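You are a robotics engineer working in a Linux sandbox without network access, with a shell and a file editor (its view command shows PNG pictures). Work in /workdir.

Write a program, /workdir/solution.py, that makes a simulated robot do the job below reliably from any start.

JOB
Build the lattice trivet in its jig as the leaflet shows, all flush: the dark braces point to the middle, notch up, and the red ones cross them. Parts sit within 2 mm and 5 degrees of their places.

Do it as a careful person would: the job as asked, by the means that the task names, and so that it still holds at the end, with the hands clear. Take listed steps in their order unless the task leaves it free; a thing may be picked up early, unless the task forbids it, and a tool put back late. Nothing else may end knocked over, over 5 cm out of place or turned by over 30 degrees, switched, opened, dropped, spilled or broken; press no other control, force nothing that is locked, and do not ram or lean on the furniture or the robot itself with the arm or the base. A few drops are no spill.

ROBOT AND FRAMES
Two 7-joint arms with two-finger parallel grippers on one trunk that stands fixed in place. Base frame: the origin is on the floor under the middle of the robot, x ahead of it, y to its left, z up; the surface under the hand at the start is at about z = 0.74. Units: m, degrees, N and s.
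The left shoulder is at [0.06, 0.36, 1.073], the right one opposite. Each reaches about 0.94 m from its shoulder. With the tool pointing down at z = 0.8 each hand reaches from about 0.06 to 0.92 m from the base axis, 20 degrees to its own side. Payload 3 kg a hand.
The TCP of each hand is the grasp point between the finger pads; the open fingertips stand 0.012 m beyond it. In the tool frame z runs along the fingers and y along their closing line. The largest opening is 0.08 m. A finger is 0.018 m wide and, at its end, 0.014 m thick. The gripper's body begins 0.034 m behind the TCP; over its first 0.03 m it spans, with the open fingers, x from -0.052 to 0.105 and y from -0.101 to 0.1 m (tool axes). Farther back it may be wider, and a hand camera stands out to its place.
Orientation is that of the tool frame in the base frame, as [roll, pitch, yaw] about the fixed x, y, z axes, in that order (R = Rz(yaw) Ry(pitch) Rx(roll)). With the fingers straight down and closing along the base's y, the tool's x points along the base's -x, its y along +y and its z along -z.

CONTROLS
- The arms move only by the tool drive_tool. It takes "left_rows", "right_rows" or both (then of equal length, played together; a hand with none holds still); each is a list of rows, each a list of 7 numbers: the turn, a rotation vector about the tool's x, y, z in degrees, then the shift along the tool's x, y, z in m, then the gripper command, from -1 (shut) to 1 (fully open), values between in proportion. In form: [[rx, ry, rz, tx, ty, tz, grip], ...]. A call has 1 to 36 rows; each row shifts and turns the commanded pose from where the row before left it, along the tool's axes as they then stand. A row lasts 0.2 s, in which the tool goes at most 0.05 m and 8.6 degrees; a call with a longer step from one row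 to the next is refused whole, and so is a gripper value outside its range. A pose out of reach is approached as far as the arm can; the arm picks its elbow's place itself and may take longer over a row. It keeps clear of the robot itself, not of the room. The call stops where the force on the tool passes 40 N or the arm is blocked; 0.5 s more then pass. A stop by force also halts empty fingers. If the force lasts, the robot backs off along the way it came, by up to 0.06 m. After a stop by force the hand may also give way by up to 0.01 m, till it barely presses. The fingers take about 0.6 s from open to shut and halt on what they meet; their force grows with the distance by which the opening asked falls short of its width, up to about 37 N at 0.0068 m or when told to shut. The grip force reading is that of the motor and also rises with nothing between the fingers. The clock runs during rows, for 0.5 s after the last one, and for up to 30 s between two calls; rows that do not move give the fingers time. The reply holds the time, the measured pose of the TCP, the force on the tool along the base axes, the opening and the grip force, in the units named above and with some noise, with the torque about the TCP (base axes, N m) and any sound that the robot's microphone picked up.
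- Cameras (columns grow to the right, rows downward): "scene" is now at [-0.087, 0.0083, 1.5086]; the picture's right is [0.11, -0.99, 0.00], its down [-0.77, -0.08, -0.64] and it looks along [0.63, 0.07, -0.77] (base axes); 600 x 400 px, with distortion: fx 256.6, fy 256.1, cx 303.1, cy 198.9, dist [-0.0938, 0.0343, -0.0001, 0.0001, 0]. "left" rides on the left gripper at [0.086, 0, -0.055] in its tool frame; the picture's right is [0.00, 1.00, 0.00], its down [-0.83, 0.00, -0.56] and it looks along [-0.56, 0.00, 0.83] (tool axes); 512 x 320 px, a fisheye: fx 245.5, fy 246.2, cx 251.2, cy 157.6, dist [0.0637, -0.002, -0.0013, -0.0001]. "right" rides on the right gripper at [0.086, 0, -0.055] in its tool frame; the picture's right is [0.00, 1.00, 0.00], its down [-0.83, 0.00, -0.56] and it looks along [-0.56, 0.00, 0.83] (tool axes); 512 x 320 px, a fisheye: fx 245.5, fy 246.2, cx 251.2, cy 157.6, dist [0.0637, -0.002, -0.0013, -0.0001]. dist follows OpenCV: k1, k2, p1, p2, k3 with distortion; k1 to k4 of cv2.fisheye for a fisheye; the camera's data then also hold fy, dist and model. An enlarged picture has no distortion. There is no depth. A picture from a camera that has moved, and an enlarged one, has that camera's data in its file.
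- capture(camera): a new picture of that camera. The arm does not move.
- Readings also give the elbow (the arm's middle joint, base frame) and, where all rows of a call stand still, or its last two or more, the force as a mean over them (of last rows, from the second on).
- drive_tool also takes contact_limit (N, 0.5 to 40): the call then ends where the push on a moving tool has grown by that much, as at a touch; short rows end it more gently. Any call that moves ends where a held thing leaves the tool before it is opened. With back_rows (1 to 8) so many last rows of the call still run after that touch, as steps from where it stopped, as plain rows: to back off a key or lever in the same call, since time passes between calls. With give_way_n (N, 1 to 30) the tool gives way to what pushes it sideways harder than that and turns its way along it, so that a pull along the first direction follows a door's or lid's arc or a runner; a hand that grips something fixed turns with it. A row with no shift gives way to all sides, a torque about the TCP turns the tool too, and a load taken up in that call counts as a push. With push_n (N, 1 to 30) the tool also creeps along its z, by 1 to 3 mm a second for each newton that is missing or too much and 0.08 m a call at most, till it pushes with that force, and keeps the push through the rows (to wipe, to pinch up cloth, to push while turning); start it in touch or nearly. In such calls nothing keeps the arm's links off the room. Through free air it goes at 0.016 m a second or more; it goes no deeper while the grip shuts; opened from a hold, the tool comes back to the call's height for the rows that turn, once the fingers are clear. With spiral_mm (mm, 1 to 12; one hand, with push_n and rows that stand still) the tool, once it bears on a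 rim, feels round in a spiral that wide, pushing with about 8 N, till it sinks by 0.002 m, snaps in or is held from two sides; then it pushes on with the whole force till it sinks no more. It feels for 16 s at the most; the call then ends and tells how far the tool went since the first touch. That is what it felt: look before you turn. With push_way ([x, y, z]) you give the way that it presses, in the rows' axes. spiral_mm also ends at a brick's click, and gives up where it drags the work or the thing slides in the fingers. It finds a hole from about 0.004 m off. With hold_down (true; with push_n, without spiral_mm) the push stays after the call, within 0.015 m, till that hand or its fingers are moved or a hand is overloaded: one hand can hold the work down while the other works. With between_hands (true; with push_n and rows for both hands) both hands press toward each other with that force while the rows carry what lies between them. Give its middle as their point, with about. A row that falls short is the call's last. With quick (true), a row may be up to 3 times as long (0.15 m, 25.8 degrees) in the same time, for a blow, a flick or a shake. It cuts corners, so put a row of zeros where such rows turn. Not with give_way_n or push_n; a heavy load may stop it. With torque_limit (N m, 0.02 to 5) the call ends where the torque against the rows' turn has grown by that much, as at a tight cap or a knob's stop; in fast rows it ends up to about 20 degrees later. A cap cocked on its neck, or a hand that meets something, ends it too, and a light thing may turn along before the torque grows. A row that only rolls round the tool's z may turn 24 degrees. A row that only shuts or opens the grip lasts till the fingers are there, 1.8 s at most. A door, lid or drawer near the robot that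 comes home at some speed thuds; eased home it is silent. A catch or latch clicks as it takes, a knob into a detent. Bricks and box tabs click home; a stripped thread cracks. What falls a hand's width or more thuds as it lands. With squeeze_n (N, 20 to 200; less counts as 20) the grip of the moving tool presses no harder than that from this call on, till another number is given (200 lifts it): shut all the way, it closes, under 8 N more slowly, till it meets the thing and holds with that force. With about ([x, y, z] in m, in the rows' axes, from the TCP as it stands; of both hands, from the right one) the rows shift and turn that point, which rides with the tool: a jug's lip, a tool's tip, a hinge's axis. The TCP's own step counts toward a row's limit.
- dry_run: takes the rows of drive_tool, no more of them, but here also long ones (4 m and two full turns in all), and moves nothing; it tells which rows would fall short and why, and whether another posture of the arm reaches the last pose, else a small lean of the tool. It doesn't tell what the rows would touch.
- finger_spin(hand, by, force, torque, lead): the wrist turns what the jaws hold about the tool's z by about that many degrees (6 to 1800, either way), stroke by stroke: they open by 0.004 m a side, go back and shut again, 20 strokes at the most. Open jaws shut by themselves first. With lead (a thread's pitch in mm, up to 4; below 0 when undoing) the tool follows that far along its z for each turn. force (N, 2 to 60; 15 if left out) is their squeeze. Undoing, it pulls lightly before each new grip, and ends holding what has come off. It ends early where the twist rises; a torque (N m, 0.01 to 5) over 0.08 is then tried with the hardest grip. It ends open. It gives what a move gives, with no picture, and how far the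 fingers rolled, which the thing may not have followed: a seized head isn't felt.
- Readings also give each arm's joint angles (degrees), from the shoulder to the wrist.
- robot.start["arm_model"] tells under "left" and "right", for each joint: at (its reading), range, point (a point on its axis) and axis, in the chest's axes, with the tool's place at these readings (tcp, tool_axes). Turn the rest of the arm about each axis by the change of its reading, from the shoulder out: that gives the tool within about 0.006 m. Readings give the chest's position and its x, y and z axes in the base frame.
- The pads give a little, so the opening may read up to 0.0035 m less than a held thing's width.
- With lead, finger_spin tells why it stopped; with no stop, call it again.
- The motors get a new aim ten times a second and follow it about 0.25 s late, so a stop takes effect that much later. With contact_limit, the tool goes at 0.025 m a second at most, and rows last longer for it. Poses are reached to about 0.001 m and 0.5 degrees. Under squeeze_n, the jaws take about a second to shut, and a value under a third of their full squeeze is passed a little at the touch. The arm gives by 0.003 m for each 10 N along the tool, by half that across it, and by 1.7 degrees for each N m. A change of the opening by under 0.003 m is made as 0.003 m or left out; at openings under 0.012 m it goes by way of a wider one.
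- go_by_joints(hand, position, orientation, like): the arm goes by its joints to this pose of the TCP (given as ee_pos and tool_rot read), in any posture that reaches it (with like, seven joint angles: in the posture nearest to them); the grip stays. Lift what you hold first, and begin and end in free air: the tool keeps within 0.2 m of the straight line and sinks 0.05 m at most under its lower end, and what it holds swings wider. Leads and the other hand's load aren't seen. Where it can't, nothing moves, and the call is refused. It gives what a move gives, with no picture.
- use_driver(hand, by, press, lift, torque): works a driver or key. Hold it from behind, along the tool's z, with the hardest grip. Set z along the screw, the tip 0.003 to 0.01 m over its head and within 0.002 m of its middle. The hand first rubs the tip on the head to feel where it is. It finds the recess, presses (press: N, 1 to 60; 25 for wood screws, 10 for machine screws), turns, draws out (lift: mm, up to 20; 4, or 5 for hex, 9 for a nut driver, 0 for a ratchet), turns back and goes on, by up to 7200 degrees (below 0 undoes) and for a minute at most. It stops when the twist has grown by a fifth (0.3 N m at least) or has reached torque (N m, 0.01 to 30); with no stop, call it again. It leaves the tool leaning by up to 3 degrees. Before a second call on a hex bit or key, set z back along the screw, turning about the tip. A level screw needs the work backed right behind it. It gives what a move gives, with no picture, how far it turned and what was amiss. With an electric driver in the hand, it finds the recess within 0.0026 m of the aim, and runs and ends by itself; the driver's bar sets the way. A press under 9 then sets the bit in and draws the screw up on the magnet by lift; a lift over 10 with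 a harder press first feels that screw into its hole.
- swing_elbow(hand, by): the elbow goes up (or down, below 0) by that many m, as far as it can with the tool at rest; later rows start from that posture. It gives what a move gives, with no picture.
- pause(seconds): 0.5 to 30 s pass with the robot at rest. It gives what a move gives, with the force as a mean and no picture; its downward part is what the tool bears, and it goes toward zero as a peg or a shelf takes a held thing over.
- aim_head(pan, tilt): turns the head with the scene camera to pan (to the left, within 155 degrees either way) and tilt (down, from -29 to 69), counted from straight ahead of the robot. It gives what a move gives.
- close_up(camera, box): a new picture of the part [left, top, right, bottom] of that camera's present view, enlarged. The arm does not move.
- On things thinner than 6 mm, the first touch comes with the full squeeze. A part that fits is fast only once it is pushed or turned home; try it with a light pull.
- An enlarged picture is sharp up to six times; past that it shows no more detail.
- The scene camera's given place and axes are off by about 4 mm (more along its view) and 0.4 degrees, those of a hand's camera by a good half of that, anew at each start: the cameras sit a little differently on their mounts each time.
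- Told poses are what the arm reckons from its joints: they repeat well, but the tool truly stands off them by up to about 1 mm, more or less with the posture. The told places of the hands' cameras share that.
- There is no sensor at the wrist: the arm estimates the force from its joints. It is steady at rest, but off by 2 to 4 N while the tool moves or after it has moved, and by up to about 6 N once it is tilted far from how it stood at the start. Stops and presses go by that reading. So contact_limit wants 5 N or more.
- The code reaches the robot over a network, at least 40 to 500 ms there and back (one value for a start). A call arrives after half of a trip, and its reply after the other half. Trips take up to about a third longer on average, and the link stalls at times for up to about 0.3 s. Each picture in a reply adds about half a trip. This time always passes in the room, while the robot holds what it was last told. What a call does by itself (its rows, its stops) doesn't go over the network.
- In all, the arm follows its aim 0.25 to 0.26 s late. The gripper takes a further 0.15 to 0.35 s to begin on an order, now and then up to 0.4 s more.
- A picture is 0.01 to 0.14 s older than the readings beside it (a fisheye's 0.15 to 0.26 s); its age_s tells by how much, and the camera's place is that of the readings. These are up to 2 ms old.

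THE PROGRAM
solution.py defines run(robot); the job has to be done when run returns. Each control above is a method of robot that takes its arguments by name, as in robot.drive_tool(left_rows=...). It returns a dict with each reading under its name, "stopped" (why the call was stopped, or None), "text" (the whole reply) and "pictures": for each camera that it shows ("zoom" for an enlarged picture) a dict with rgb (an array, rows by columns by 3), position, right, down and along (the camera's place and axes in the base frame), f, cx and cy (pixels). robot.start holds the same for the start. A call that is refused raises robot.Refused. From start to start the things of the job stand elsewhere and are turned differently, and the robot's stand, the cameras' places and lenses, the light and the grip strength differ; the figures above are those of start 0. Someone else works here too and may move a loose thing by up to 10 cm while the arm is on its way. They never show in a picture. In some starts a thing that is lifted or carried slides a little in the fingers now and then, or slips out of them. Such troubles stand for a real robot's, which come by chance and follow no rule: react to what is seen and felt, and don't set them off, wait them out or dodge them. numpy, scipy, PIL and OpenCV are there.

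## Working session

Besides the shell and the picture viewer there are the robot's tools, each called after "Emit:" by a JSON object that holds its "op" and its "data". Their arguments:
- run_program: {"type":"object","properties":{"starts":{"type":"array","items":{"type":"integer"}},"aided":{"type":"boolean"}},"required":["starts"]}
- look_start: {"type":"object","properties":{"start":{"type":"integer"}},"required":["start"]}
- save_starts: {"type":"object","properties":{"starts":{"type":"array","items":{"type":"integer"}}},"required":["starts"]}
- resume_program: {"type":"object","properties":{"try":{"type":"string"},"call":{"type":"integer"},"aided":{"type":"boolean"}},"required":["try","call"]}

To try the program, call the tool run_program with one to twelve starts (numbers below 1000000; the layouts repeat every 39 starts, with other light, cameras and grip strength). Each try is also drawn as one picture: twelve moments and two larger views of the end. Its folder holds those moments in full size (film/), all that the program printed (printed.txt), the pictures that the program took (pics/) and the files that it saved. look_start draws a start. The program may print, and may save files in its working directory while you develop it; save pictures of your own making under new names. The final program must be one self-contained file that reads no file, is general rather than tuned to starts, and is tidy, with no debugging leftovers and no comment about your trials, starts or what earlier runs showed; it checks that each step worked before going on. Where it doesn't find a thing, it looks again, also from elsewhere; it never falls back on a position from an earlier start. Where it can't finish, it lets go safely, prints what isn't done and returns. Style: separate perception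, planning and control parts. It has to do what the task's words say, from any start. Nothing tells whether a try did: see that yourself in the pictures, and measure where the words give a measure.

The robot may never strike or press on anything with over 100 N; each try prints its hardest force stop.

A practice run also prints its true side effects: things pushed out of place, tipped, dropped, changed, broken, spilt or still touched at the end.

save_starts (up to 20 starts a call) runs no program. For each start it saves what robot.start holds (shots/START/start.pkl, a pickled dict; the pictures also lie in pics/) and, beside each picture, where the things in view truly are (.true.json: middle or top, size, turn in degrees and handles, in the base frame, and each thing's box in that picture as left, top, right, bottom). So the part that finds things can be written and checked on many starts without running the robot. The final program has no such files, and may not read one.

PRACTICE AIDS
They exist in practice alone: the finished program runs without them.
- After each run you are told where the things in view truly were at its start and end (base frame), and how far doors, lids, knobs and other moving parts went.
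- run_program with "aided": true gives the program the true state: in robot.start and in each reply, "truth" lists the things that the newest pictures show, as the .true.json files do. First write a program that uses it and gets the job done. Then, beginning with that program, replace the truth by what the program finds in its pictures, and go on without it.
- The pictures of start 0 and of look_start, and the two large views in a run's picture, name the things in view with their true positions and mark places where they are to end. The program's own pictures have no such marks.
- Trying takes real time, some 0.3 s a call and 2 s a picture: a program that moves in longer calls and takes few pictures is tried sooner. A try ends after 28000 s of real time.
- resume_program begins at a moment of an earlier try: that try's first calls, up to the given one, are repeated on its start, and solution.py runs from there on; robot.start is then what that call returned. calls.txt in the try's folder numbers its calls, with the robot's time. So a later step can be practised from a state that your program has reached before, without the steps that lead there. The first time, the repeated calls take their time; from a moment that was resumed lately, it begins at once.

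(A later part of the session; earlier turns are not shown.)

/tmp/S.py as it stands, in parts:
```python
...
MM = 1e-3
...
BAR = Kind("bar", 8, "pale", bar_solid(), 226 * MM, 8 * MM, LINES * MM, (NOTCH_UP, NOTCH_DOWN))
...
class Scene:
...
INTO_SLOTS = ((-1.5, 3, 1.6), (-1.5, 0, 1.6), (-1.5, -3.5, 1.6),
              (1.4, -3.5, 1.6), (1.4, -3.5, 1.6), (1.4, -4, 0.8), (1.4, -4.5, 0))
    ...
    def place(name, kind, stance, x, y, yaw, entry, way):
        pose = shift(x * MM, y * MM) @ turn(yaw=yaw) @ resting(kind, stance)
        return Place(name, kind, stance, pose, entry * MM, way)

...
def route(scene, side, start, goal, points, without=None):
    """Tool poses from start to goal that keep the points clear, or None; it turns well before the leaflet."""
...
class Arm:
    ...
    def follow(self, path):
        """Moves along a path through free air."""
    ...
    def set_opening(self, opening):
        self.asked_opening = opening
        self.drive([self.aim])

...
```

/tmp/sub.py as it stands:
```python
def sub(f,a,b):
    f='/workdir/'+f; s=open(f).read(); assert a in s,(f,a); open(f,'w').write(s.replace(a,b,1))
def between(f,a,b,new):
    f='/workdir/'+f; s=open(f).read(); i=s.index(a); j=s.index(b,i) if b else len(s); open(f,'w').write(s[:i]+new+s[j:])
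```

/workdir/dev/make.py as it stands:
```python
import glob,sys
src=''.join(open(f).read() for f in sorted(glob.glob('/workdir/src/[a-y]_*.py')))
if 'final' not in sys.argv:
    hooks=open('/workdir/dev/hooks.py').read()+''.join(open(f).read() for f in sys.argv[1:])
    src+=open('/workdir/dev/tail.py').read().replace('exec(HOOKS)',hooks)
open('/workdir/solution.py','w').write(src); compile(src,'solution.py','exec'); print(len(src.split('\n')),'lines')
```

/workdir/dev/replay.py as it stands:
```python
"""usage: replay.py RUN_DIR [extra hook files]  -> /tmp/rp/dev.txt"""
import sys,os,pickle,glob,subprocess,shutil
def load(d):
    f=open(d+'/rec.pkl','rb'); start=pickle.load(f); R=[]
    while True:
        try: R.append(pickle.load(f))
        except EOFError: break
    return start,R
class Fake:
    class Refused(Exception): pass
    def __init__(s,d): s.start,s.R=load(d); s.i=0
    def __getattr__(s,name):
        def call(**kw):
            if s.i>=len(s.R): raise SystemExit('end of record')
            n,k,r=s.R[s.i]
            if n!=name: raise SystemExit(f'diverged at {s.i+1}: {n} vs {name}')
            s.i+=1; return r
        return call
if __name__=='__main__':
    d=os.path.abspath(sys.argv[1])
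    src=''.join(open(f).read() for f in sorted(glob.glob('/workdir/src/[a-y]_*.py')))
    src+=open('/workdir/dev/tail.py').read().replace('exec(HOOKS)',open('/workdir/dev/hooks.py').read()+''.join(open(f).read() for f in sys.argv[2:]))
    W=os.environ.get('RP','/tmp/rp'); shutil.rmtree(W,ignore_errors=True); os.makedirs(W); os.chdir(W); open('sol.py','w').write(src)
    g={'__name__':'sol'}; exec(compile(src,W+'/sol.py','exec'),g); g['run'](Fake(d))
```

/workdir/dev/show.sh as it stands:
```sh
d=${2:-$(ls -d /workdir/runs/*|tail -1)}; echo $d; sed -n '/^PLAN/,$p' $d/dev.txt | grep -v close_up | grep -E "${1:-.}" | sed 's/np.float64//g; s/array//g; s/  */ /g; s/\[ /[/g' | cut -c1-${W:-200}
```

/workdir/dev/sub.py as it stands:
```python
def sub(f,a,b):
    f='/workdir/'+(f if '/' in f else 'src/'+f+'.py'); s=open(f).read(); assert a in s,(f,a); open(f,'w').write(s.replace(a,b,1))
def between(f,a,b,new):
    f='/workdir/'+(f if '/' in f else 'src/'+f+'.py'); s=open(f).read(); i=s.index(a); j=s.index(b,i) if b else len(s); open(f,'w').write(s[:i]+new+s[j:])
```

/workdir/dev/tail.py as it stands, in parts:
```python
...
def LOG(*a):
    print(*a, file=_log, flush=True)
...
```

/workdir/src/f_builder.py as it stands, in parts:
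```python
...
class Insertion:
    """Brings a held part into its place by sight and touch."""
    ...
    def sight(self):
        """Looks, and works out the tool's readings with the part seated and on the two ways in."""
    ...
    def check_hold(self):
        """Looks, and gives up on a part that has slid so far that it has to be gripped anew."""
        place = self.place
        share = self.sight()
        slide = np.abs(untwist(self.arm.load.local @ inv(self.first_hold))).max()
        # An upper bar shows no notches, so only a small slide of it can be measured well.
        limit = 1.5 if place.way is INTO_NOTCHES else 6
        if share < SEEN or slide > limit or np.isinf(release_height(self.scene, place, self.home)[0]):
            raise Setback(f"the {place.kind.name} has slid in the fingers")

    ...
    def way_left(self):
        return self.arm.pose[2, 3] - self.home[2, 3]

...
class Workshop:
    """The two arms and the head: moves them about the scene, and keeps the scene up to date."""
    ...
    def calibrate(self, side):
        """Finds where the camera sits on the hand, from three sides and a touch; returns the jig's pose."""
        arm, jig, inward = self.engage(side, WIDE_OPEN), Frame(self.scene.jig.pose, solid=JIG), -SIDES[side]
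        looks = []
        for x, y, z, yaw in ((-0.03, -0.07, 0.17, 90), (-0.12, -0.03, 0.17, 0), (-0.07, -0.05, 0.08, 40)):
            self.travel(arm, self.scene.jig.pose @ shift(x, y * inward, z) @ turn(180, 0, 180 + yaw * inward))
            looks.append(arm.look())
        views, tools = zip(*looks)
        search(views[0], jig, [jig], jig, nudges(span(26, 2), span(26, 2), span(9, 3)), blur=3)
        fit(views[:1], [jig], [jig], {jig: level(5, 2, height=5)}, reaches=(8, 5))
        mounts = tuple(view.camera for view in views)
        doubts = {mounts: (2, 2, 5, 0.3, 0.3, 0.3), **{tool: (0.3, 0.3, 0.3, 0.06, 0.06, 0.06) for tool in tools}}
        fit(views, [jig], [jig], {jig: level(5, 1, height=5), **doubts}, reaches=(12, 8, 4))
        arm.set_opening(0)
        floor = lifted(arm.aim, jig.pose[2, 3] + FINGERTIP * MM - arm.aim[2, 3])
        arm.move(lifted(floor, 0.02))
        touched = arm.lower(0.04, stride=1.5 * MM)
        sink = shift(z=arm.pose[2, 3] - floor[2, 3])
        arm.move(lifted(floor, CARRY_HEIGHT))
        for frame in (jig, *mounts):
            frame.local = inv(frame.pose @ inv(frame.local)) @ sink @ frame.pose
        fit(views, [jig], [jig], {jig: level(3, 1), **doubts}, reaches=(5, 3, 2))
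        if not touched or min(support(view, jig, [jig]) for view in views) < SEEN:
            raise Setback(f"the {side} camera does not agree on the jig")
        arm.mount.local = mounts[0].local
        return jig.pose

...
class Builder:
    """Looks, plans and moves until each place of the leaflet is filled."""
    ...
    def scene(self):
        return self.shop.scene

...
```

```bash
cd /workdir && W=190 bash dev/show.sh '.' runs/021_start52 | awk '/PLAN upper bar 3/{f=1} f' | head -24
```

```text
PLAN upper bar 3 l 2.81 b180[621,225]1 pick [-180, 0, -179] put [625.5 -58.42] [180, 0, -180] 14
 #234 t=458.0 l n=7 [557.7 224.7 809.6] [180.0, 0.1, -179.1] F [0.6, -0.3, 1.2] w 0.0139 
 SETTLE [0.16 -0.46 -0.05 -0. 0. -0.25] 180 0.88
 #236 t=459.9 l n=2 [557.5 224.2 791. ] [180.0, 0.1, -179.1] F [-0.1, 0.1, 1.0] w 0.0139 
 #237 t=461.2 l n=3 [559. 224. 781.4] [180.0, 0.1, -179.1] F [0.2, -1.0, 1.5] w 0.0139 
 #238 t=463.3 l n=7 [559.3 224.6 769.2] [180.0, 0.1, -179.1] F [0.1, -0.8, 1.2] w 0.0139 stopped in row 6 (left hand): the force on the tool changed by as much as was asked; the c
SETBACK the fingers met something beside a bar
 #239 t=464.7 l n=3 [558.5 223.9 801.2] [180.0, 0.1, -179.1] F [0.2, -0.3, 0.0] w 0.0139 
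 #240 t=470.9 l n=27 [348.1 859.9 930.1] [-180.0, -0.2, -120.0] F [0.5, -0.9, 0.2] w 0.0139 
 #241 aim_head 
 #242 capture 
SURVEY head leaflet [159.07 -44.15 0.61] jig 0.95 missing [0, 0, 0] r180[770,346]17 r180[538,408]-9 r180[554,358]-16 r180[707,418]-31 b180[621,225]1 b180[634,250]0 d0[643,-416]-93 d0[695,-30
 #249 t=489.6 l n=25 [579.2 259.9 946.9] [180.0, -33.8, -119.8] F [-0.1, 0.5, 1.1] w 0.0795 
SURVEY hand leaflet [159.07 -44.15 0.61] jig 0.96 missing [0, 0, 0] r180[770,346]17 r180[538,408]-9 b180[621,225]1 b180[634,250]0 r180[554,358]-16
NOTE check proud [] gone [] [0.98 0.98 0.98 0.97 0.98 0.97]
PLAN upper bar 3 l 2.63 b180[621,225]1 pick [-180, 0, -179] put [625.5 -58.42] [180, 0, -180] 14
 #251 t=500.2 l n=19 [558. 223.6 809.7] [-179.9, -0.3, -178.9] F [0.3, -1.3, 0.4] w 0.0139 
 SETTLE [0.09 -0.13 0.13 -0. -0. -0.11] 180 0.89
 #253 t=502.1 l n=2 [558. 223.7 791.2] [-179.9, 0.0, -179.3] F [1.3, 0.1, 1.0] w 0.0139 
 #254 t=503.4 l n=3 [558.1 223.8 781.2] [-179.8, 0.0, -179.3] F [0.5, 0.0, 1.5] w 0.0139 
 #255 t=505.6 l n=7 [558.1 224. 760.9] [-179.9, 0.0, -179.3] F [1.3, -0.3, 1.6] w 0.0139 
 #256 t=507.0 l n=1 [558. 224.1 760.8] [-179.9, 0.0, -179.3] F [1.3, -0.4, 1.5] w 0.0072 
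 #257 t=508.3 l n=3 [557.8 223.9 811.3] [-179.9, 0.0, -179.3] F [0.9, 0.5, -0.8] w 0.0072 
 #258 t=511.5 l n=12 [562.2 -58.5 811.6] [-180.0, 0.2, -179.6] F [-0.4, 0.9, 0.4] w 0.0072 
```

```bash
cd /workdir && cat dev/pics.py | head -30; ls runs/021_start7/o02[4-8]*; python3 dev/pics.py ov runs/021_start7 249 281 z=1.6 c=2
```

```text
"""pics.py RUN call call ... [raw] -> /tmp/m.png"""
import sys; sys.path.insert(0,'/workdir/dev')
import glob,cv2,numpy as np
from PIL import Image
from replay import load
ims=[]; run=None; R=None; raw=False; z=1.25; cols=2
for a in sys.argv[1:]:
    if a=='raw': raw=True
    elif a=='ov': raw=False
    elif a.startswith('z='): z=float(a[2:])
    elif a.startswith('c='): cols=int(a[2:])
    elif '/' in a: run=a; R=None
    elif raw:
        if R is None: R=load(run)[1]
        ims.append(list(R[int(a)-1][2]['pictures'].values())[0]['rgb'])
    else: ims+=[cv2.imread(f)[...,::-1] for f in sorted(glob.glob(f'{run}/o{int(a):04d}_*.jpg'))[-1:]]
ims=[cv2.resize(np.ascontiguousarray(i),None,fx=z,fy=z,interpolation=cv2.INTER_CUBIC) for i in ims]
h=max(i.shape[0] for i in ims);w=max(i.shape[1] for i in ims); cols=min(cols,len(ims)); W=np.zeros((h*((len(ims)+cols-1)//cols),w*cols,3),np.uint8)
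for k,i in enumerate(ims): W[(k//cols)*h:(k//cols)*h+i.shape[0],(k%cols)*w:(k%cols)*w+i.shape[1]]=i
Image.fromarray(W).save('/tmp/m.png')
runs/021_start7/o0242_settle.jpg
runs/021_start7/o0249_sight.jpg
runs/021_start7/o0253_sight.jpg
runs/021_start7/o0268_survey.jpg
runs/021_start7/o0271_survey.jpg
runs/021_start7/o0273_settle.jpg
runs/021_start7/o0281_sight.jpg
runs/021_start7/o0284_sight.jpg
```

View /tmp/m.png

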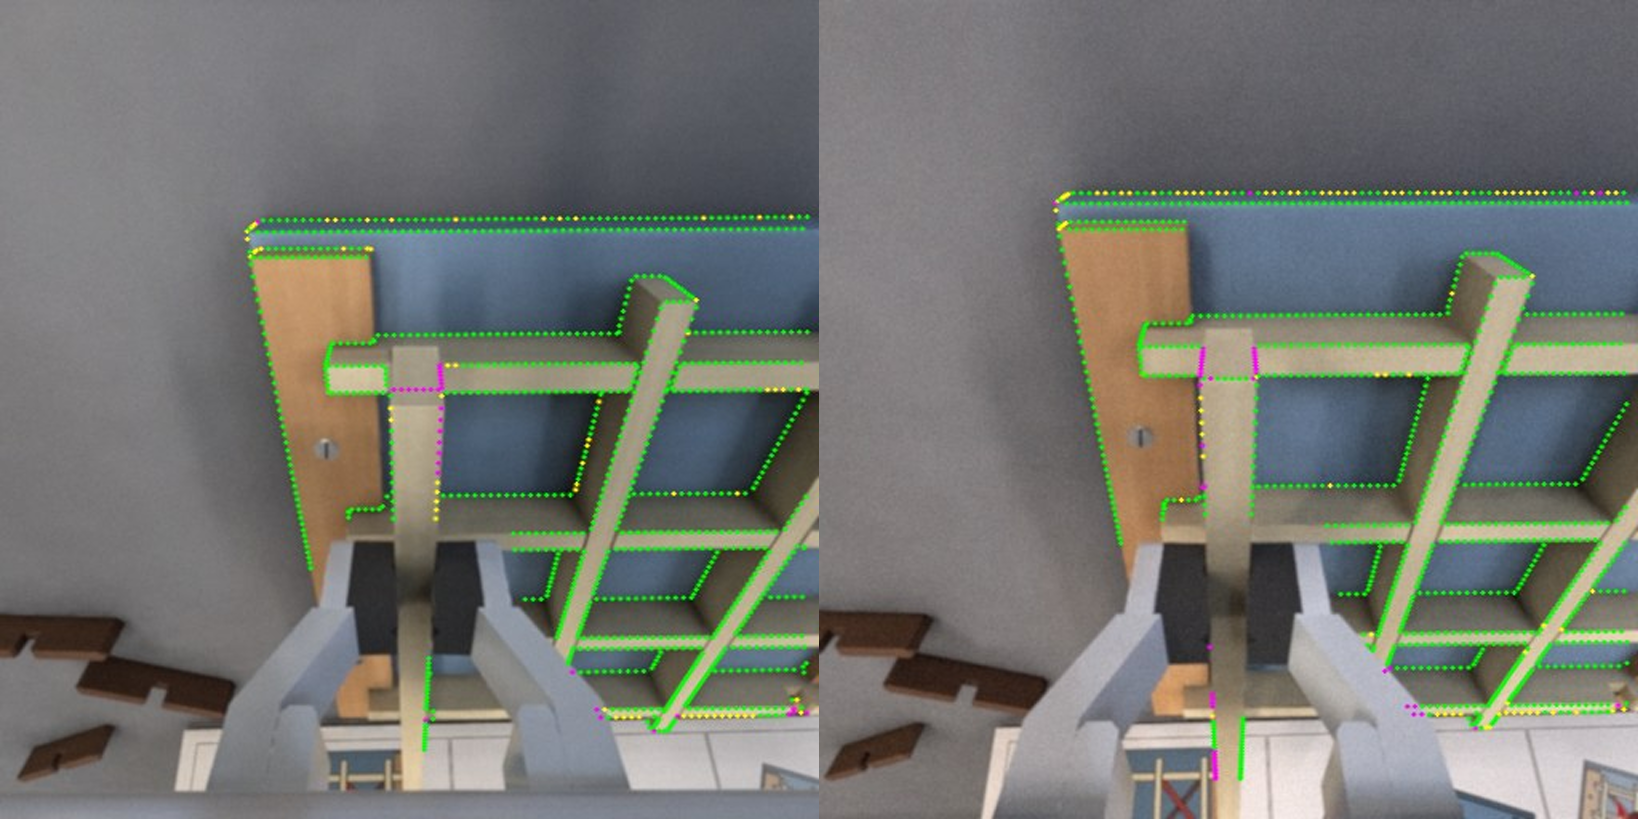

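```bash
cd /workdir && python3 - <<'EOF'
exec(open('/workdir/dev/sub.py').read())
sub('f_builder','''        arm.set_opening(0)
        floor =''','''        arm.set_opening(0.015)
        floor =''')
sub('f_builder','''        self.sight()
        for _ in range(3):
''','''        self.sight()
        if place.way is INTO_SLOTS and self.way_left() > 4.5 * MM:
            return False
        for _ in range(3):
''')
EOF
cat > dev/drops.py <<'EOF'
_rng = np.random.default_rng(int(time.time() * 1e3) % 2**31)
_drops = {"n": 0}
def _drop(arm, why):
    _drops["n"] += 1
    LOG("NOTE forced", why, arm.load.kind.name, (arm.pose @ arm.load.local)[:3, 3] * 1e3)
    load, arm.load = arm.load, None
    arm.set_opening(0.02); arm.load = load; arm.set_opening(0)
_old_put_in = Builder.put_in
def _put_in(self, arm, goal, place):
    p = 0.12 if place.kind is BAR else 0.4
    _drops["mode"] = None if _rng.random() > p or _drops["n"] >= 5 else _rng.choice(["way", "way", "over", "low"])
    return _old_put_in(self, arm, goal, place)
Builder.put_in = _put_in
_old_travel = Workshop.travel
def _travel(self, arm, goal):
    mode = _drops.get("mode")
    if arm.load and mode == "way":
        _drops["mode"] = None
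        path = route(self.scene, arm.side, arm.aim, goal, arm.points)
        over = [i for i, t in enumerate(path) if np.abs((inv(self.scene.jig.pose) @ t)[:2, 3]).max() < .14 and norm((t - goal)[:3, 3]) > .012] or [len(path) - 1]
        arm.follow(path[:_rng.choice(over) + 1]); _drop(arm, mode)
    _old_travel(self, arm, goal)
    if arm.load and mode == "over":
        _drops["mode"] = None; _drop(arm, mode)
Workshop.travel = _travel
_old_enter = Insertion.enter
def _enter(self, way):
    if _drops.get("mode") == "low":
        _drops["mode"] = None; _drop(self.arm, "low")
    return _old_enter(self, way)
Insertion.enter = _enter
EOF
cat dev/sum.py; rm -rf src_018; cp -r src src_021; python3 dev/make.py dev/drops.py
```

```text
import sys,re,glob
for d in sorted(sum([glob.glob(a) for a in sys.argv[1:]],[])):
    out=[]; 
    try: L=open(d+'/dev.txt').read().split('\n')
    except: continue
    n=''
    for l in L:
        m=re.match(r'\s+#(\d+)',l)
        if m: n=m.group(1)
        if l.startswith('PLAN'):
            w=l.split(); out.append(f' {w[1][0].upper()}{w[3]}{w[4]}')
        elif 'LINED' in l and l.split()[1]!='0': out.append('+')
        elif 'WIGGLED' in l: out.append('w')
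        elif 'PRESSED' in l: out.append(f':{float(l.split()[1]):.1f}')
        elif l.startswith('SETBACK'): out.append(f' <#{n} {l[8:60]}>')
        elif l.startswith('Traceback'): out.append(' CRASH')
        elif l.startswith('NOTE'): out.append(' {'+l[5:60]+'}')
        elif l.startswith('real time'): out.append(f' [{float(l.split()[2]):.0f}s]')
    print(d.split('/')[-1],''.join(out))
1941 lines
```

Emit:
{"op": "run_program", "data": {"starts": [39,41,43,45,47,48,49,50,51,53,55,57]}}

```text
start 39: the program ran to its end; ended at 1728 s after 832 calls; force stops 0; side effects: none; picture: runs/022_start39/film.png
truly, at the start (base frame, m): 
truly, at the end (base frame, m):

start 41: the program ran to its end; ended at 1458 s after 561 calls; force stops 0; side effects: none; picture: runs/022_start41/film.png
truly, at the start (base frame, m): 
truly, at the end (base frame, m): lattice bar middle [0.718, 0.035, 0.76], turned -90.0 degrees; lattice bar middle [0.624, -0.059, 0.761], turned 0.0 degrees; dark brace middle [0.591, -0.168, 0.748], turned -30.0 degrees; red brace middle [0.442, 0.348, 0.748], turned 27.0 degrees; lattice bar middle [0.656, 0.035, 0.76], turned -90.0 degrees; lattice bar middle [0.61, 0.18, 0.748], turned 0.0 degrees; dark brace middle [0.758, -0.3, 0.748], turned -15.0 degrees; red brace middle [0.594, 0.416, 0.748], turned 14.0 degrees; lattice bar middle [0.594, 0.035, 0.76], turned -90.0 degrees; lattice bar middle [0.625, 0.004, 0.761], turned 0.0 degrees; dark brace middle [0.746, -0.228, 0.748], turned 161.0 degrees; red brace middle [0.746, 0.429, 0.748], turned -28.0 degrees; lattice bar middle [0.532, 0.035, 0.76], turned -90.0 degrees; lattice bar middle [0.625, 0.065, 0.761], turned 0.0 degrees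; dark brace middle [0.69, -0.453, 0.748], turned -167.0 degrees; red brace middle [0.691, 0.371, 0.748], turned -1.0 degrees
Not done: upper bar 4, dark brace 1, dark brace 2, dark brace 3, dark brace 4, red brace 1, red brace 2, red brace 3, red brace 4

start 43: the program ran to its end; ended at 1128 s after 568 calls; force stops 0; side effects: none; picture: runs/022_start43/film.png
truly, at the start (base frame, m): 
truly, at the end (base frame, m):

start 45: the program ran to its end; ended at 1874 s after 876 calls; force stops 0; side effects: none; picture: runs/022_start45/film.png
truly, at the start (base frame, m): 
truly, at the end (base frame, m): lattice bar middle [0.594, 0.035, 0.76], turned -90.0 degrees; lattice bar middle [0.625, 0.128, 0.761], turned 0.0 degrees; dark brace middle [0.563, 0.097, 0.76], turned 136.0 degrees; red brace middle [0.687, -0.027, 0.76], turned -135.0 degrees; lattice bar middle [0.718, 0.035, 0.76], turned -90.0 degrees; lattice bar middle [0.625, 0.004, 0.761], turned 0.0 degrees; dark brace middle [0.687, -0.027, 0.76], turned -44.0 degrees; red brace middle [0.687, 0.097, 0.76], turned -45.0 degrees; lattice bar middle [0.656, 0.035, 0.76], turned 90.0 degrees; lattice bar middle [0.625, -0.059, 0.761], turned 0.0 degrees; dark brace middle [0.687, 0.097, 0.76], turned -135.0 degrees; red brace middle [0.563, -0.027, 0.76], turned -45.0 degrees; lattice bar middle [0.532, 0.035, 0.76], turned -90.0 degrees; lattice bar middle [0.625, 0.066, 0.761], turned 0.0 degrees; dark brace middle [0.564, -0.027, 0.76], turned 45.0 degrees; red brace middle [0.563, 0.097, 0.76], turned 44.0 degrees

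start 47: the program ran to its end; ended at 1741 s after 760 calls; force stops 1, the hardest at 40 N; side effects: none; picture: runs/022_start47/film.png
truly, at the start (base frame, m): 
truly, at the end (base frame, m):

start 48: the program ran to its end; ended at 1823 s after 888 calls; force stops 0; side effects: none; picture: runs/022_start48/film.png
truly, at the start (base frame, m): 
truly, at the end (base frame, m):

start 49: the program ran to its end; ended at 1944 s after 917 calls; force stops 0; side effects: none; picture: runs/022_start49/film.png
truly, at the start (base frame, m): 
truly, at the end (base frame, m):

start 50: the program ran to its end; ended at 2101 s after 916 calls; force stops 0; side effects: none; picture: runs/022_start50/film.png
truly, at the start (base frame, m): 
truly, at the end (base frame, m):

start 51: the program ran to its end; ended at 1871 s after 897 calls; force stops 1, the hardest at 40 N; side effects: none; picture: runs/022_start51/film.png
truly, at the start (base frame, m): 
truly, at the end (base frame, m): lattice bar middle [0.818, -0.065, 0.76], turned 90.0 degrees; lattice bar middle [0.725, 0.028, 0.761], turned 0.0 degrees; dark brace middle [0.787, -0.003, 0.76], turned -135.0 degrees; red brace middle [0.787, -0.127, 0.76], turned 45.0 degrees; lattice bar middle [0.756, -0.065, 0.76], turned -90.0 degrees; lattice bar middle [0.725, -0.158, 0.761], turned 0.0 degrees; dark brace middle [0.787, -0.127, 0.76], turned 135.0 degrees; red brace middle [0.787, -0.003, 0.76], turned 135.0 degrees; lattice bar middle [0.694, -0.065, 0.76], turned -90.0 degrees; lattice bar middle [0.725, -0.096, 0.761], turned 180.0 degrees; dark brace middle [0.664, -0.003, 0.76], turned -45.0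 degrees; red brace middle [0.664, -0.003, 0.76], turned 45.0 degrees; lattice bar middle [0.632, -0.065, 0.76], turned -90.0 degrees; lattice bar middle [0.725, -0.034, 0.761], turned 180.0 degrees; dark brace middle [0.664, -0.127, 0.76], turned -135.0 degrees; red brace middle [0.664, -0.127, 0.76], turned -45.0 degrees

start 53: the program ran to its end; ended at 2073 s after 899 calls; force stops 0; side effects: none; picture: runs/022_start53/film.png
truly, at the start (base frame, m): 
truly, at the end (base frame, m): lattice bar middle [0.656, 0.035, 0.76], turned -90.0 degrees; lattice bar middle [0.625, 0.128, 0.761], turned 0.0 degrees; dark brace middle [0.687, 0.097, 0.76], turned -135.0 degrees; red brace middle [0.688, -0.027, 0.76], turned 45.0 degrees; lattice bar middle [0.594, 0.035, 0.76], turned 90.0 degrees; lattice bar middle [0.626, 0.065, 0.761], turned 0.0 degrees; dark brace middle [0.563, -0.027, 0.76], turned 45.0 degrees; red brace middle [0.687, 0.097, 0.76], turned 135.0 degrees; lattice bar middle [0.718, 0.035, 0.76], turned 90.0 degrees; lattice bar middle [0.625, -0.058, 0.761], turned 0.0 degrees; dark brace middle [0.688, -0.027, 0.76], turned -45.0 degrees; red brace middle [0.446, 0.081, 0.743], turned 90.0 degrees; lattice bar middle [0.532, 0.035, 0.76], turned -90.0 degrees; lattice bar middle [0.625, 0.004, 0.761], turned 0.0 degrees; dark brace middle [0.565, 0.091, 0.77], turned -41.0 degrees; red brace middle [0.754, 0.38, 0.748], turned 33.0 degrees
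Not done: red brace 3, red brace 4

start 55: the program ran to its end; ended at 2155 s after 954 calls; force stops 0; side effects: none; picture: runs/022_start55/film.png
truly, at the start (base frame, m): 
truly, at the end (base frame, m):

start 57: the program ran to its end; ended at 1677 s after 863 calls; force stops 0; side effects: none; picture: runs/022_start57/film.png
truly, at the start (base frame, m): 
truly, at the end (base frame, m): lattice bar middle [0.718, 0.085, 0.76], turned -90.0 degrees; lattice bar middle [0.625, 0.179, 0.761], turned 0.0 degrees; dark brace middle [0.687, 0.023, 0.76], turned -45.0 degrees; red brace middle [0.563, 0.023, 0.76], turned 135.0 degrees; lattice bar middle [0.594, 0.085, 0.76], turned -90.0 degrees; lattice bar middle [0.625, -0.008, 0.761], turned 0.0 degrees; dark brace middle [0.687, 0.147, 0.76], turned 45.0 degrees; red brace middle [0.687, 0.023, 0.76], turned 44.0 degrees; lattice bar middle [0.656, 0.085, 0.76], turned 90.0 degrees; lattice bar middle [0.625, 0.116, 0.761], turned 0.0 degrees; dark brace middle [0.563, 0.147, 0.76], turned -45.0 degrees; red brace middle [0.563, 0.147, 0.76], turned 45.0 degrees; lattice bar middle [0.532, 0.085, 0.76], turned -90.0 degrees; lattice bar middle [0.625, 0.055, 0.761], turned 0.0 degrees; dark brace middle [0.563, 0.023, 0.76], turned -135.0 degrees; red brace middle [0.687, 0.147, 0.76], turned 135.0 degrees
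```

```bash
cd /workdir; cat > dev/s.sh <<'EOF'
python3 /workdir/dev/sum.py "/workdir/runs/$1*" | sed 's/{check proud \[\] gone \[\] *}/✓/g; s/:-\?[01]\.[0-9]//g; s/ <#\([0-9]*\) a [a-z ]* is not in the [a-z]* hand>/ <\1 drop>/g; s/{forced \([a-z]*\) [^}]*}/!\1/g; s/  */ /g'
EOF
bash dev/s.sh 022; grep -H 'passed its limit' runs/022*/dev.txt | cut -c1-170
```

```text
022_start39 L1lwww L2rw L3r !way <124 drop> L3lF L3lww L4r U1l !over <237 drop> U2l U3l U4l D1l !way <397 drop> D1lF D1l D2r !way <464 drop> D2rF D2r D3lH D3r !over <583 drop> D3lF D3l D4rH D4r R1l R2l R3l R4l {check proud ['red brace 3'] gone [] } [2048s]
022_start41 L1r L2r L3r L4rF L4rww U1l U2l !way <221 drop> U2rF <248 drop> U2lF <272 drop> ✓ U2lwww U3lF U3l U4lF <390 drop> ✓ <#404 no part for upper bar 4 can be taken> ✓ <#416 no part for upper bar 4 can be taken> U4rF <#444 no part for upper bar 4 can be taken> ✓ <#459 no part for upper bar 4 can be taken> ✓ <#473 no part for upper bar 4 can be taken> ✓ <#487 no part for upper bar 4 can be taken> ✓ <#501 no part for upper bar 4 can be taken> ✓ <#515 no part for upper bar 4 can be taken> ✓ <#529 no part for upper bar 4 can be taken> ✓ <#543 no part for upper bar 4 can be taken> ✓ [2032s]
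022_start43 L1l !over <45 drop> L1lF L1l L2rw L3r L4rww U1l U2l U3l U4l D1r D2r D3r D4r D4rF D4r R1l !low <468 drop> R2l R3l R4l ✓ [1487s]
022_start45 L1r !over <47 drop>w:5.3 <#70 lower bar 1 is not flush> L1rF L1rwww L2l L3rw L4r U1l U2l U3l U4l D1r !way <379 drop> ✓ D1r !way <405 drop> D1lF D1rF D1r D2lH D2l D3rH D3r D4rF D4r R1l !way <671 drop> R1lF R1l R2l !over <734 drop> R2rF R2r R3l R4l ✓ [2167s]
022_start47 L1r !over <52 drop> L2rF L2r <103 drop> ✓ L2r L3l L4r U1l U2l !low <281 drop> U3l !low <319 drop> U4l <349 drop> ✓ U4l D1l D2r !low <449 drop> D2lF D2l D3r !low <529 drop>w:10.7 <#550 dark brace 3 is not flush> D3lF D3l D4r R1l R2l R3l+ R4l ✓ [2005s]
022_start48 L1lw L2rw L3rw L4rF L4r U1l U2l U3l !way <256 drop> U3rF U3l U4l D1r !low <384 drop> D1lF D1l D2r D3r D4r R1l R2l R3l !way <594 drop> ✓ R3l <618 drop> ✓ R3l !low <650 drop>w:10.7 <#671 red brace 3 is not flush> R3lF R3l !over <711 drop> R3lF R3lH R3l R4lF R4rH R4r ✓ [2153s]
022_start49 L1r !way <47 drop> L1rF L1r !over <92 drop>w:5.2 <#124 lower bar 1 is not flush> L1rF L1r L2lw L3r L4l U1l U2l U3l U4l !way <419 drop> ✓ U4lF U4rH U4r D1r D2r D3r !way <586 drop> D3rF D3l D4rF D4r !way <674 drop> D4rF D4lH D4l R1l R2l R3l R4lF R4l ✓ [2194s]
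022_start50 L1lwww L2r L3rw L4r <148 drop> L4lF L4lww U1l U2l U3l <#297 the bar has slid in the fingers> ✓ U3r U4l D1l+ D2r !way <424 drop> D2rF D2r D3rF D3r !way <511 drop> D3rF D3r D4rH D4r R1l !over <658 drop> R1lF R1l !way <697 drop> R1lF R1l R2l !over <758 drop> R2rF R2l R3lF R3l R4lH R4r ✓ [2367s]
022_start51 L1rw L2r L3rw L4r U1lw U2l U3r <#247 the bar has slid in the fingers> U3rF U3r !way <294 drop> ✓ U3lw U4rH U4r D1r D2r !low <447 drop> D2rF <#463 a dark brace is not where it was> D2rF <#479 a dark brace is not where it was> D2rF <#497 a dark brace is not where it was> D2rF D2r D3r D4r !way <598 drop> D4rF D4r !way <639 drop> D4rF D4r R1l R2lF R2r !low <750 drop>w:14.3 <#770 red brace 2 is not flush> R2rF R2r R3l R4l ✓ [2246s]
022_start53 L1l++www L2r L3r L4r U1l U2l U3l U4l D1r D2r !way <336 drop> D2rF D2r D3r !low <420 drop>w:10.1 <#441 dark brace 3 is not flush> D3lF D3l D4lH D4l R1l R2l R3l !low <632 drop>w:10.4 <#653 red brace 3 is not flush> R3lF R3l !over <693 drop> R3lF <#711 a red brace is not where it was> R3lF <#731 a red brace is not where it was> R3lF <#752 a red brace is not where it was> R3lF <#777 the fingers met something beside a red brace> R3lF <#798 the fingers met something beside a red brace> R3lF <#822 the fingers met something beside a red brace> R3lF R3l !way <864 drop> R3lF R3lF [2358s]
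022_start55 L1r L2r !over <74 drop>w:5.8 <#92 lower bar 2 is not flush> L2rF <121 drop> ✓ L2r L3r !low <177 drop>w:5.6 <#197 lower bar 3 is not flush> L3rF L3r L4lH L4lw U1l U2l U3l U4l D1r !way <518 drop> D1rF D1r !over <558 drop> D1lF D1l D2r+ D3rF D3r D4rF D4r !low <739 drop>w:11.2 <#757 dark brace 4 is not flush> D4rF <776 drop> D4rF D4rF D4rF D4r R1l R2l R3l R4l ✓ [2433s]
022_start57 L1r L2rww L3rwww L4rww U1l U2l U3l U4l D1r !low <333 drop> D1lF D1l+ D2r D3r D4r !way <461 drop> D4rF D4rF D4lH D4l !way <545 drop> D4rF D4l R1l R2l !way <654 drop> R2lF R2l R3l !way <730 drop> R3lF R3l R4lH R4l ✓ [2024s]
runs/022_start47/dev.txt:      #747 t=1719.0 l n=11 [561.5  73.6 781.4] [-180.0, 0.4, 135.0] F [-0.1, -1.0, 0.6] w 0.0013 stopped in row 10 (left hand): the force on the 
runs/022_start51/dev.txt:      #768 t=1624.6 r n=35 [ 786.4 -126.8  795.7] [179.1, -0.6, 105.3] F [-2.3, -1.6, 3.5] w 0.0026 stopped in row 7 (right hand): the force on t
```

```bash
cd /workdir && W=260 bash dev/show.sh 'PLAN|SETBACK|SURVEY|SETTLE|left the' runs/022_start41 | sed -n '/upper bar 3/,$p' | head -30; ls runs/022_start41/*survey*
```

```text
PLAN upper bar 3 lF 5.3 b180[598,199]-3 pick [180, 22, 177] put [595.36 280.28] [180, 22, 180] 24
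 SETTLE [-1.9 1.38 0.61 0. 0. -0.09] 180 0.75
PLAN upper bar 3 l 0.95 b180[596,280]0 pick [180, 0, 0] put [624.71 -58.71] [180, 0, 0] 24
 SETTLE [0.33 -0.16 -0.01 0. -0. -0.02] 180 0.89
PLAN upper bar 4 lF 5.6 b0[613,182]-3 pick [-169, 22, -179] put [395.17 180.67] [180, 22, 30] 14
 SETTLE [-1. 0.93 0.26 0. 0. -0.07] 0 0.75
 #390 t=869.2 l n=3 [501.7 191.2 813. ] [-169.3, 21.4, -179.1] F [-0.4, -2.7, -2.1] w 0.0 stopped in row 3 (left hand): the held thing left the tool; the commanded pose is now the 
SETBACK a bar is not in the left hand
SURVEY head leaflet [154.85 91.45 2.61] jig 0.91 missing [0, 0, 0] r180[596,417]14 r180[692,371]-1 r180[442,348]27 r180[747,429]-28 b0[610,180]0 d0[689,-453]13 d0[713,-135]-81 d0[746,-228]-19 d0[758,-301]-15
SURVEY hand leaflet [154.85 91.45 2.61] jig 0.91 missing [0, 0, 0] b0[610,180]0
SURVEY hand leaflet [154.85 91.45 2.61] jig 0.91 missing [0, 0, 0] r180[692,371]-1 d0[713,-135]-81 r180[442,348]27 b0[611,180]0
SETBACK no part for upper bar 4 can be taken
SURVEY head leaflet [154.75 91.31 2.62] jig 0.91 missing [0, 0, 0] r180[596,417]14 r180[692,371]-1 r180[442,348]27 r180[747,429]-28 b0[611,180]0 d0[689,-454]13 d0[713,-135]-81 d0[746,-228]-19 d0[758,-301]-15
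SURVEY hand leaflet [154.75 91.31 2.62] jig 0.93 missing [0, 0, 0] r180[442,348]26 r180[692,371]-1 b0[611,180]0
SETBACK no part for upper bar 4 can be taken
SURVEY head leaflet [154.25 91.85 2.76] jig 0.91 missing [0, 0, 0] r180[595,416]14 r180[692,371]-1 r180[442,348]26 r180[747,429]-28 b0[611,180]0 d0[689,-452]13 d0![708,-134,753][2,3,-78] d0[745,-228]-19 d0[757,-300]-15
SURVEY hand leaflet [154.25 91.85 2.76] jig 0.87 missing [0, 0, 0] r180[692,371]-1 r180[442,348]27 r180[746,429]-28 b0[611,180]0
PLAN upper bar 4 rF 0.25 d0![708,-134,753][2,3,-78] pick [-178, 3, -78] put [588.48 -168.2 ] [180, 0, -30] 23
 SETTLE [0.95 4.07 -2.79 -1.91 5.05 -3.23] 0 0.81
SETBACK no part for upper bar 4 can be taken
SURVEY head leaflet [154.81 91.33 2.61] jig 0.90 missing [0, 0, 0] r180[595,417]14 r180[692,371]-1 r180[442,348]27 r180[746,429]-28 b0[611,180]0 d0[689,-454]13 d0[590,-168]-30 d0[746,-228]-19 d0[758,-301]-15
SURVEY hand leaflet [154.81 91.33 2.61] jig 0.92 missing [0, 0, 0] d0[746,-228]-19 d0[758,-301]-15 d0[590,-168]-30
SETBACK no part for upper bar 4 can be taken
SURVEY head leaflet [154.14 91.88 2.85] jig 0.90 missing [0, 0, 0] r180[595,417]14 r180[692,371]-1 r180[442,348]27 r180[746,429]-28 b0[611,180]0 d0[689,-453]13 d0[590,-168]-30 d0[746,-228]-19 d0[757,-301]-15
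SURVEY hand leaflet [154.14 91.88 2.85] jig 0.93 missing [0, 0, 0] d0[746,-228]-19 d0[758,-301]-15 d0[590,-168]-30
SETBACK no part for upper bar 4 can be taken
SURVEY head leaflet [154.48 91.47 2.69] jig 0.89 missing [0, 0, 0] r180[595,417]14 r180[692,371]-1 r180[442,348]27 r180[746,429]-28 b0[611,180]0 d0[689,-453]13 d0[590,-168]-30 d0[746,-228]-19 d0[758,-301]-15
SURVEY hand leaflet [154.48 91.47 2.69] jig 0.88 missing [0, 0, 0] d0[746,-228]-19 d0[590,-168]-30 d0[758,-301]-15
SETBACK no part for upper bar 4 can be taken
SURVEY head leaflet [154.15 91.62 2.8 ] jig 0.91 missing [0, 0, 0] r180[596,417]14 r180[692,371]-1 r180[442,348]27 r180[746,429]-28 b0[611,180]0 d0[689,-454]13 d0[590,-168]-30 d0[745,-228]-19 d0[758,-301]-15
runs/022_start41/o0034_survey.jpg
runs/022_start41/o0233_survey.jpg
runs/022_start41/o0236_survey.jpg
runs/022_start41/o0260_survey.jpg
runs/022_start41/o0262_survey.jpg
runs/022_start41/o0284_survey.jpg
runs/022_start41/o0287_survey.jpg
runs/022_start41/o0400_survey.jpg
runs/022_start41/o0402_survey.jpg
runs/022_start41/o0404_survey.jpg
runs/022_start41/o0414_survey.jpg
runs/022_start41/o0416_survey.jpg
runs/022_start41/o0426_survey.jpg
runs/022_start41/o0428_survey.jpg
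runs/022_start41/o0456_survey.jpg
runs/022_start41/o0459_survey.jpg
runs/022_start41/o0470_survey.jpg
runs/022_start41/o0473_survey.jpg
runs/022_start41/o0484_survey.jpg
runs/022_start41/o0487_survey.jpg
runs/022_start41/o0498_survey.jpg
runs/022_start41/o0501_survey.jpg
runs/022_start41/o0512_survey.jpg
runs/022_start41/o0515_survey.jpg
runs/022_start41/o0526_survey.jpg
runs/022_start41/o0529_survey.jpg
runs/022_start41/o0540_survey.jpg
runs/022_start41/o0543_survey.jpg
runs/022_start41/o0554_survey.jpg
runs/022_start41/o0557_survey.jpg
```

```bash
cd /workdir && W=230 bash dev/show.sh 'PLAN|SETBACK|SURVEY|SETTLE|left the|NOTE|PRESS' runs/022_start53 | sed -n '/red brace 3/,$p' | sed 's/leaflet \[[^]]*\]//'
```

```text
PLAN red brace 3 l 2.71 r180[754,448]12 pick [180, 0, 12] put [562.94 97.12] [180, 0, 45] 23
 SETTLE [0.54 -1.49 -0.63 -0. -0. -0.4 ] 180 0.95
NOTE forced low red brace [562.49 96.11 782.85]
SETBACK a red brace is not in the left hand
SURVEY head  jig 0.93 missing [0, 0, 0] r180[753,381]34 r180![564,95,767][0,0,52]
SURVEY hand  jig 0.89 missing [0, 0, 0] r180![563,97,770][0,13,45]
 PRESSED 10.45 left 1.2
SETBACK red brace 3 is not flush
SURVEY head  jig 0.93 missing [0, 0, 0] r180[753,381]34 r180![563,97,770][0,13,45]
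SURVEY hand  jig 0.90 missing [0, 0, 0] r180![562,96,770][0,12,45]
PLAN red brace 3 lF 1.26 r180![562,96,770][0,12,45] pick [180, 0, 45] put [439.08 81.33] [-180, -12, -120] 23
 SETTLE [0.02 -1.06 -0.7 -3.1 0.64 0.06] 180 0.93
PLAN red brace 3 l 2.61 r180[439,82]-120 pick [-180, 0, -120] put [563.63 96.76] [180, 0, 45] 23
 SETTLE [0.96 0.03 -0.64 0. 0. 0.06] 180 0.94
NOTE forced over red brace [563.93 95.53 800.11]
SETBACK a red brace is not in the left hand
SURVEY head  jig 0.92 missing [0, 0, 0] r270![573,92,773][-34,-1,61] r180[753,381]34
SURVEY hand  jig 0.92 missing [0, 0, 0] r270![565,90,773][0,0,60]
PLAN red brace 3 lF 1.34 r270![565,90,773][0,0,60] pick [180, 0, 60] put [439.08 81.33] [-180, 0, -120] 33
 SETTLE [-1.69 3.9 0.18 0. 0. 0.97] 0 0.46
SETBACK a red brace is not where it was
SURVEY head  jig 0.93 missing [0, 0, 0] r270![572,92,774][-39,0,61] r180[753,381]34
SURVEY hand  jig 0.91 missing [0, 0, 0] r270![565,90,773][0,0,60]
PLAN red brace 3 lF 1.36 r270![565,90,773][0,0,60] pick [180, 0, 60] put [445.08 81.35] [180, 0, 90] 33
 SETTLE [-1.69 3.98 0.09 0. 0. 1.14] 0 0.47
SETBACK a red brace is not where it was
SURVEY head  jig 0.93 missing [0, 0, 0] r270![573,93,774][-32,-1,61] r180[753,381]34
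SURVEY hand  jig 0.92 missing [0, 0, 0] r270![565,90,771][0,5,60]
PLAN red brace 3 lF 2.05 r270![565,90,771][0,5,60] pick [180, -7, 60] put [439.08 81.33] [180, -12, 120] 23
 SETTLE [-2.73 -4.28 -0.05 -0. 0. -0.38] 180 0.53
SETBACK a red brace is not where it was
SURVEY head  jig 0.94 missing [0, 0, 0] r270![573,92,774][-39,0,61] r180[753,381]34
SURVEY hand  jig 0.89 missing [0, 0, 0] r180![565,92,780][37,2,61]
PLAN red brace 3 lF 3.57 r180![565,92,780][37,2,61] pick [-153, 2, 61] put [445.08 81.35] [180, 0, 90] 13
 SETTLE [-2.67 0.35 0.27 0. 0. 0.18] 180 0.75
SETBACK the fingers met something beside a red brace
SURVEY head  jig 0.93 missing [0, 0, 0] r270![573,92,774][-34,-1,61] r180[753,381]34
SURVEY hand  jig 0.95 missing [0, 0, 0] r180![566,91,780][37,1,61]
PLAN red brace 3 lF 3.58 r180![566,91,780][37,1,61] pick [-153, 1, 61] put [439.08 81.33] [180, 0, 90] 13
 SETTLE [-1.6 0.39 0.45 -0. -0. -0.23] 180 0.79
SETBACK the fingers met something beside a red brace
SURVEY head  jig 0.94 missing [0, 0, 0] r270![573,92,773][-34,0,60] r180[753,381]34
SURVEY hand  jig 0.95 missing [0, 0, 0] r180![566,91,780][36,0,61]
PLAN red brace 3 lF 3.57 r180![566,91,780][36,0,61] pick [154, 0, -119] put [445.08 81.35] [180, 0, 90] 13
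 SETTLE [1. 0.29 0.29 -0. -0. -0.37] 180 0.84
SETBACK the fingers met something beside a red brace
SURVEY head  jig 0.93 missing [0, 0, 0] r270![573,92,773][-24,-2,60] r180[752,380]33
SURVEY hand  jig 0.94 missing [0, 0, 0] r180![565,90,781][35,-5,61]
PLAN red brace 3 lF 3.26 r180![565,90,781][35,-5,61] pick [-155, 6, 66] put [588.55 231.86] [-180, 12, -150] 23
 SETTLE [-0.56 0.75 1.32 1.67 1.64 -1.92] 180 0.82
PLAN red brace 3 l 2.64 r180[590,232]-150 pick [-180, 0, -150] put [563.44 96.3 ] [180, 0, -135] 23
 SETTLE [0.96 -0.17 -0.55 0. 0. 0.01] 180 0.98
NOTE forced way red brace [566.49 108.58 800.8 ]
SETBACK a red brace is not in the left hand
SURVEY head  jig 0.92 missing [0, 0, 0] r180[753,381]34 r90![555,134,770][-18,11,28]
SURVEY hand  jig 0.92 missing [0, 0, 0] r90![553,134,771][0,13,28]
PLAN red brace 3 lF 0.76 r90![553,134,771][0,13,28] pick [-180, 1, 28] put [446.4 131.36] [180, -12, 90] 33
 SETTLE [-0.2 -2.03 0.21 -21.37 -1.48 -0.64] 90 0.85
PLAN red brace 3 lF 2.59 r90![553,133,771][-21,12,28] pick [-159, -1, -148] put [446.58 81.36] [180, 12, 90] 33
 SETTLE [1.05 0.96 0.88 -0. -0. 0.03] 90 0.91
```

```bash
cd /workdir && ls runs/022_start53/o0[6-9]* | tr '\n' ' ' | sed 's/runs.022_start53.//g'; python3 dev/pics.py raw runs/022_start53 707 711 773 843 860 879 z=1.1 c=3
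```

```text
o0601_sight.jpg o0606_sight.jpg o0615_settle.jpg o0622_sight.jpg o0625_sight.jpg o0644_survey.jpg o0647_survey.jpg o0664_survey.jpg o0667_survey.jpg o0670_settle.jpg o0678_sight.jpg o0684_settle.jpg o0705_survey.jpg o0708_survey.jpg o0711_settle.jpg o0722_survey.jpg o0725_survey.jpg o0731_settle.jpg o0742_survey.jpg o0745_survey.jpg o0752_settle.jpg o0764_survey.jpg o0767_survey.jpg o0774_settle.jpg o0789_survey.jpg o0792_survey.jpg o0795_settle.jpg o0810_survey.jpg o0813_survey.jpg o0819_settle.jpg o0833_survey.jpg o0836_survey.jpg o0843_settle.jpg o0850_sight.jpg o0856_settle.jpg o0875_survey.jpg o0878_survey.jpg o0881_settle.jpg o0884_settle.jpg o0891_sight.jpg Traceback (most recent call last):
  File "/workdir/dev/pics.py", line 15, in <module>
    ims.append(list(R[int(a)-1][2]['pictures'].values())[0]['rgb'])
               ~~~~~~~~~~~~~~~~~~~~~~~~~~~~~~~~~~~~~~~~~^^^
IndexError: list index out of range
```

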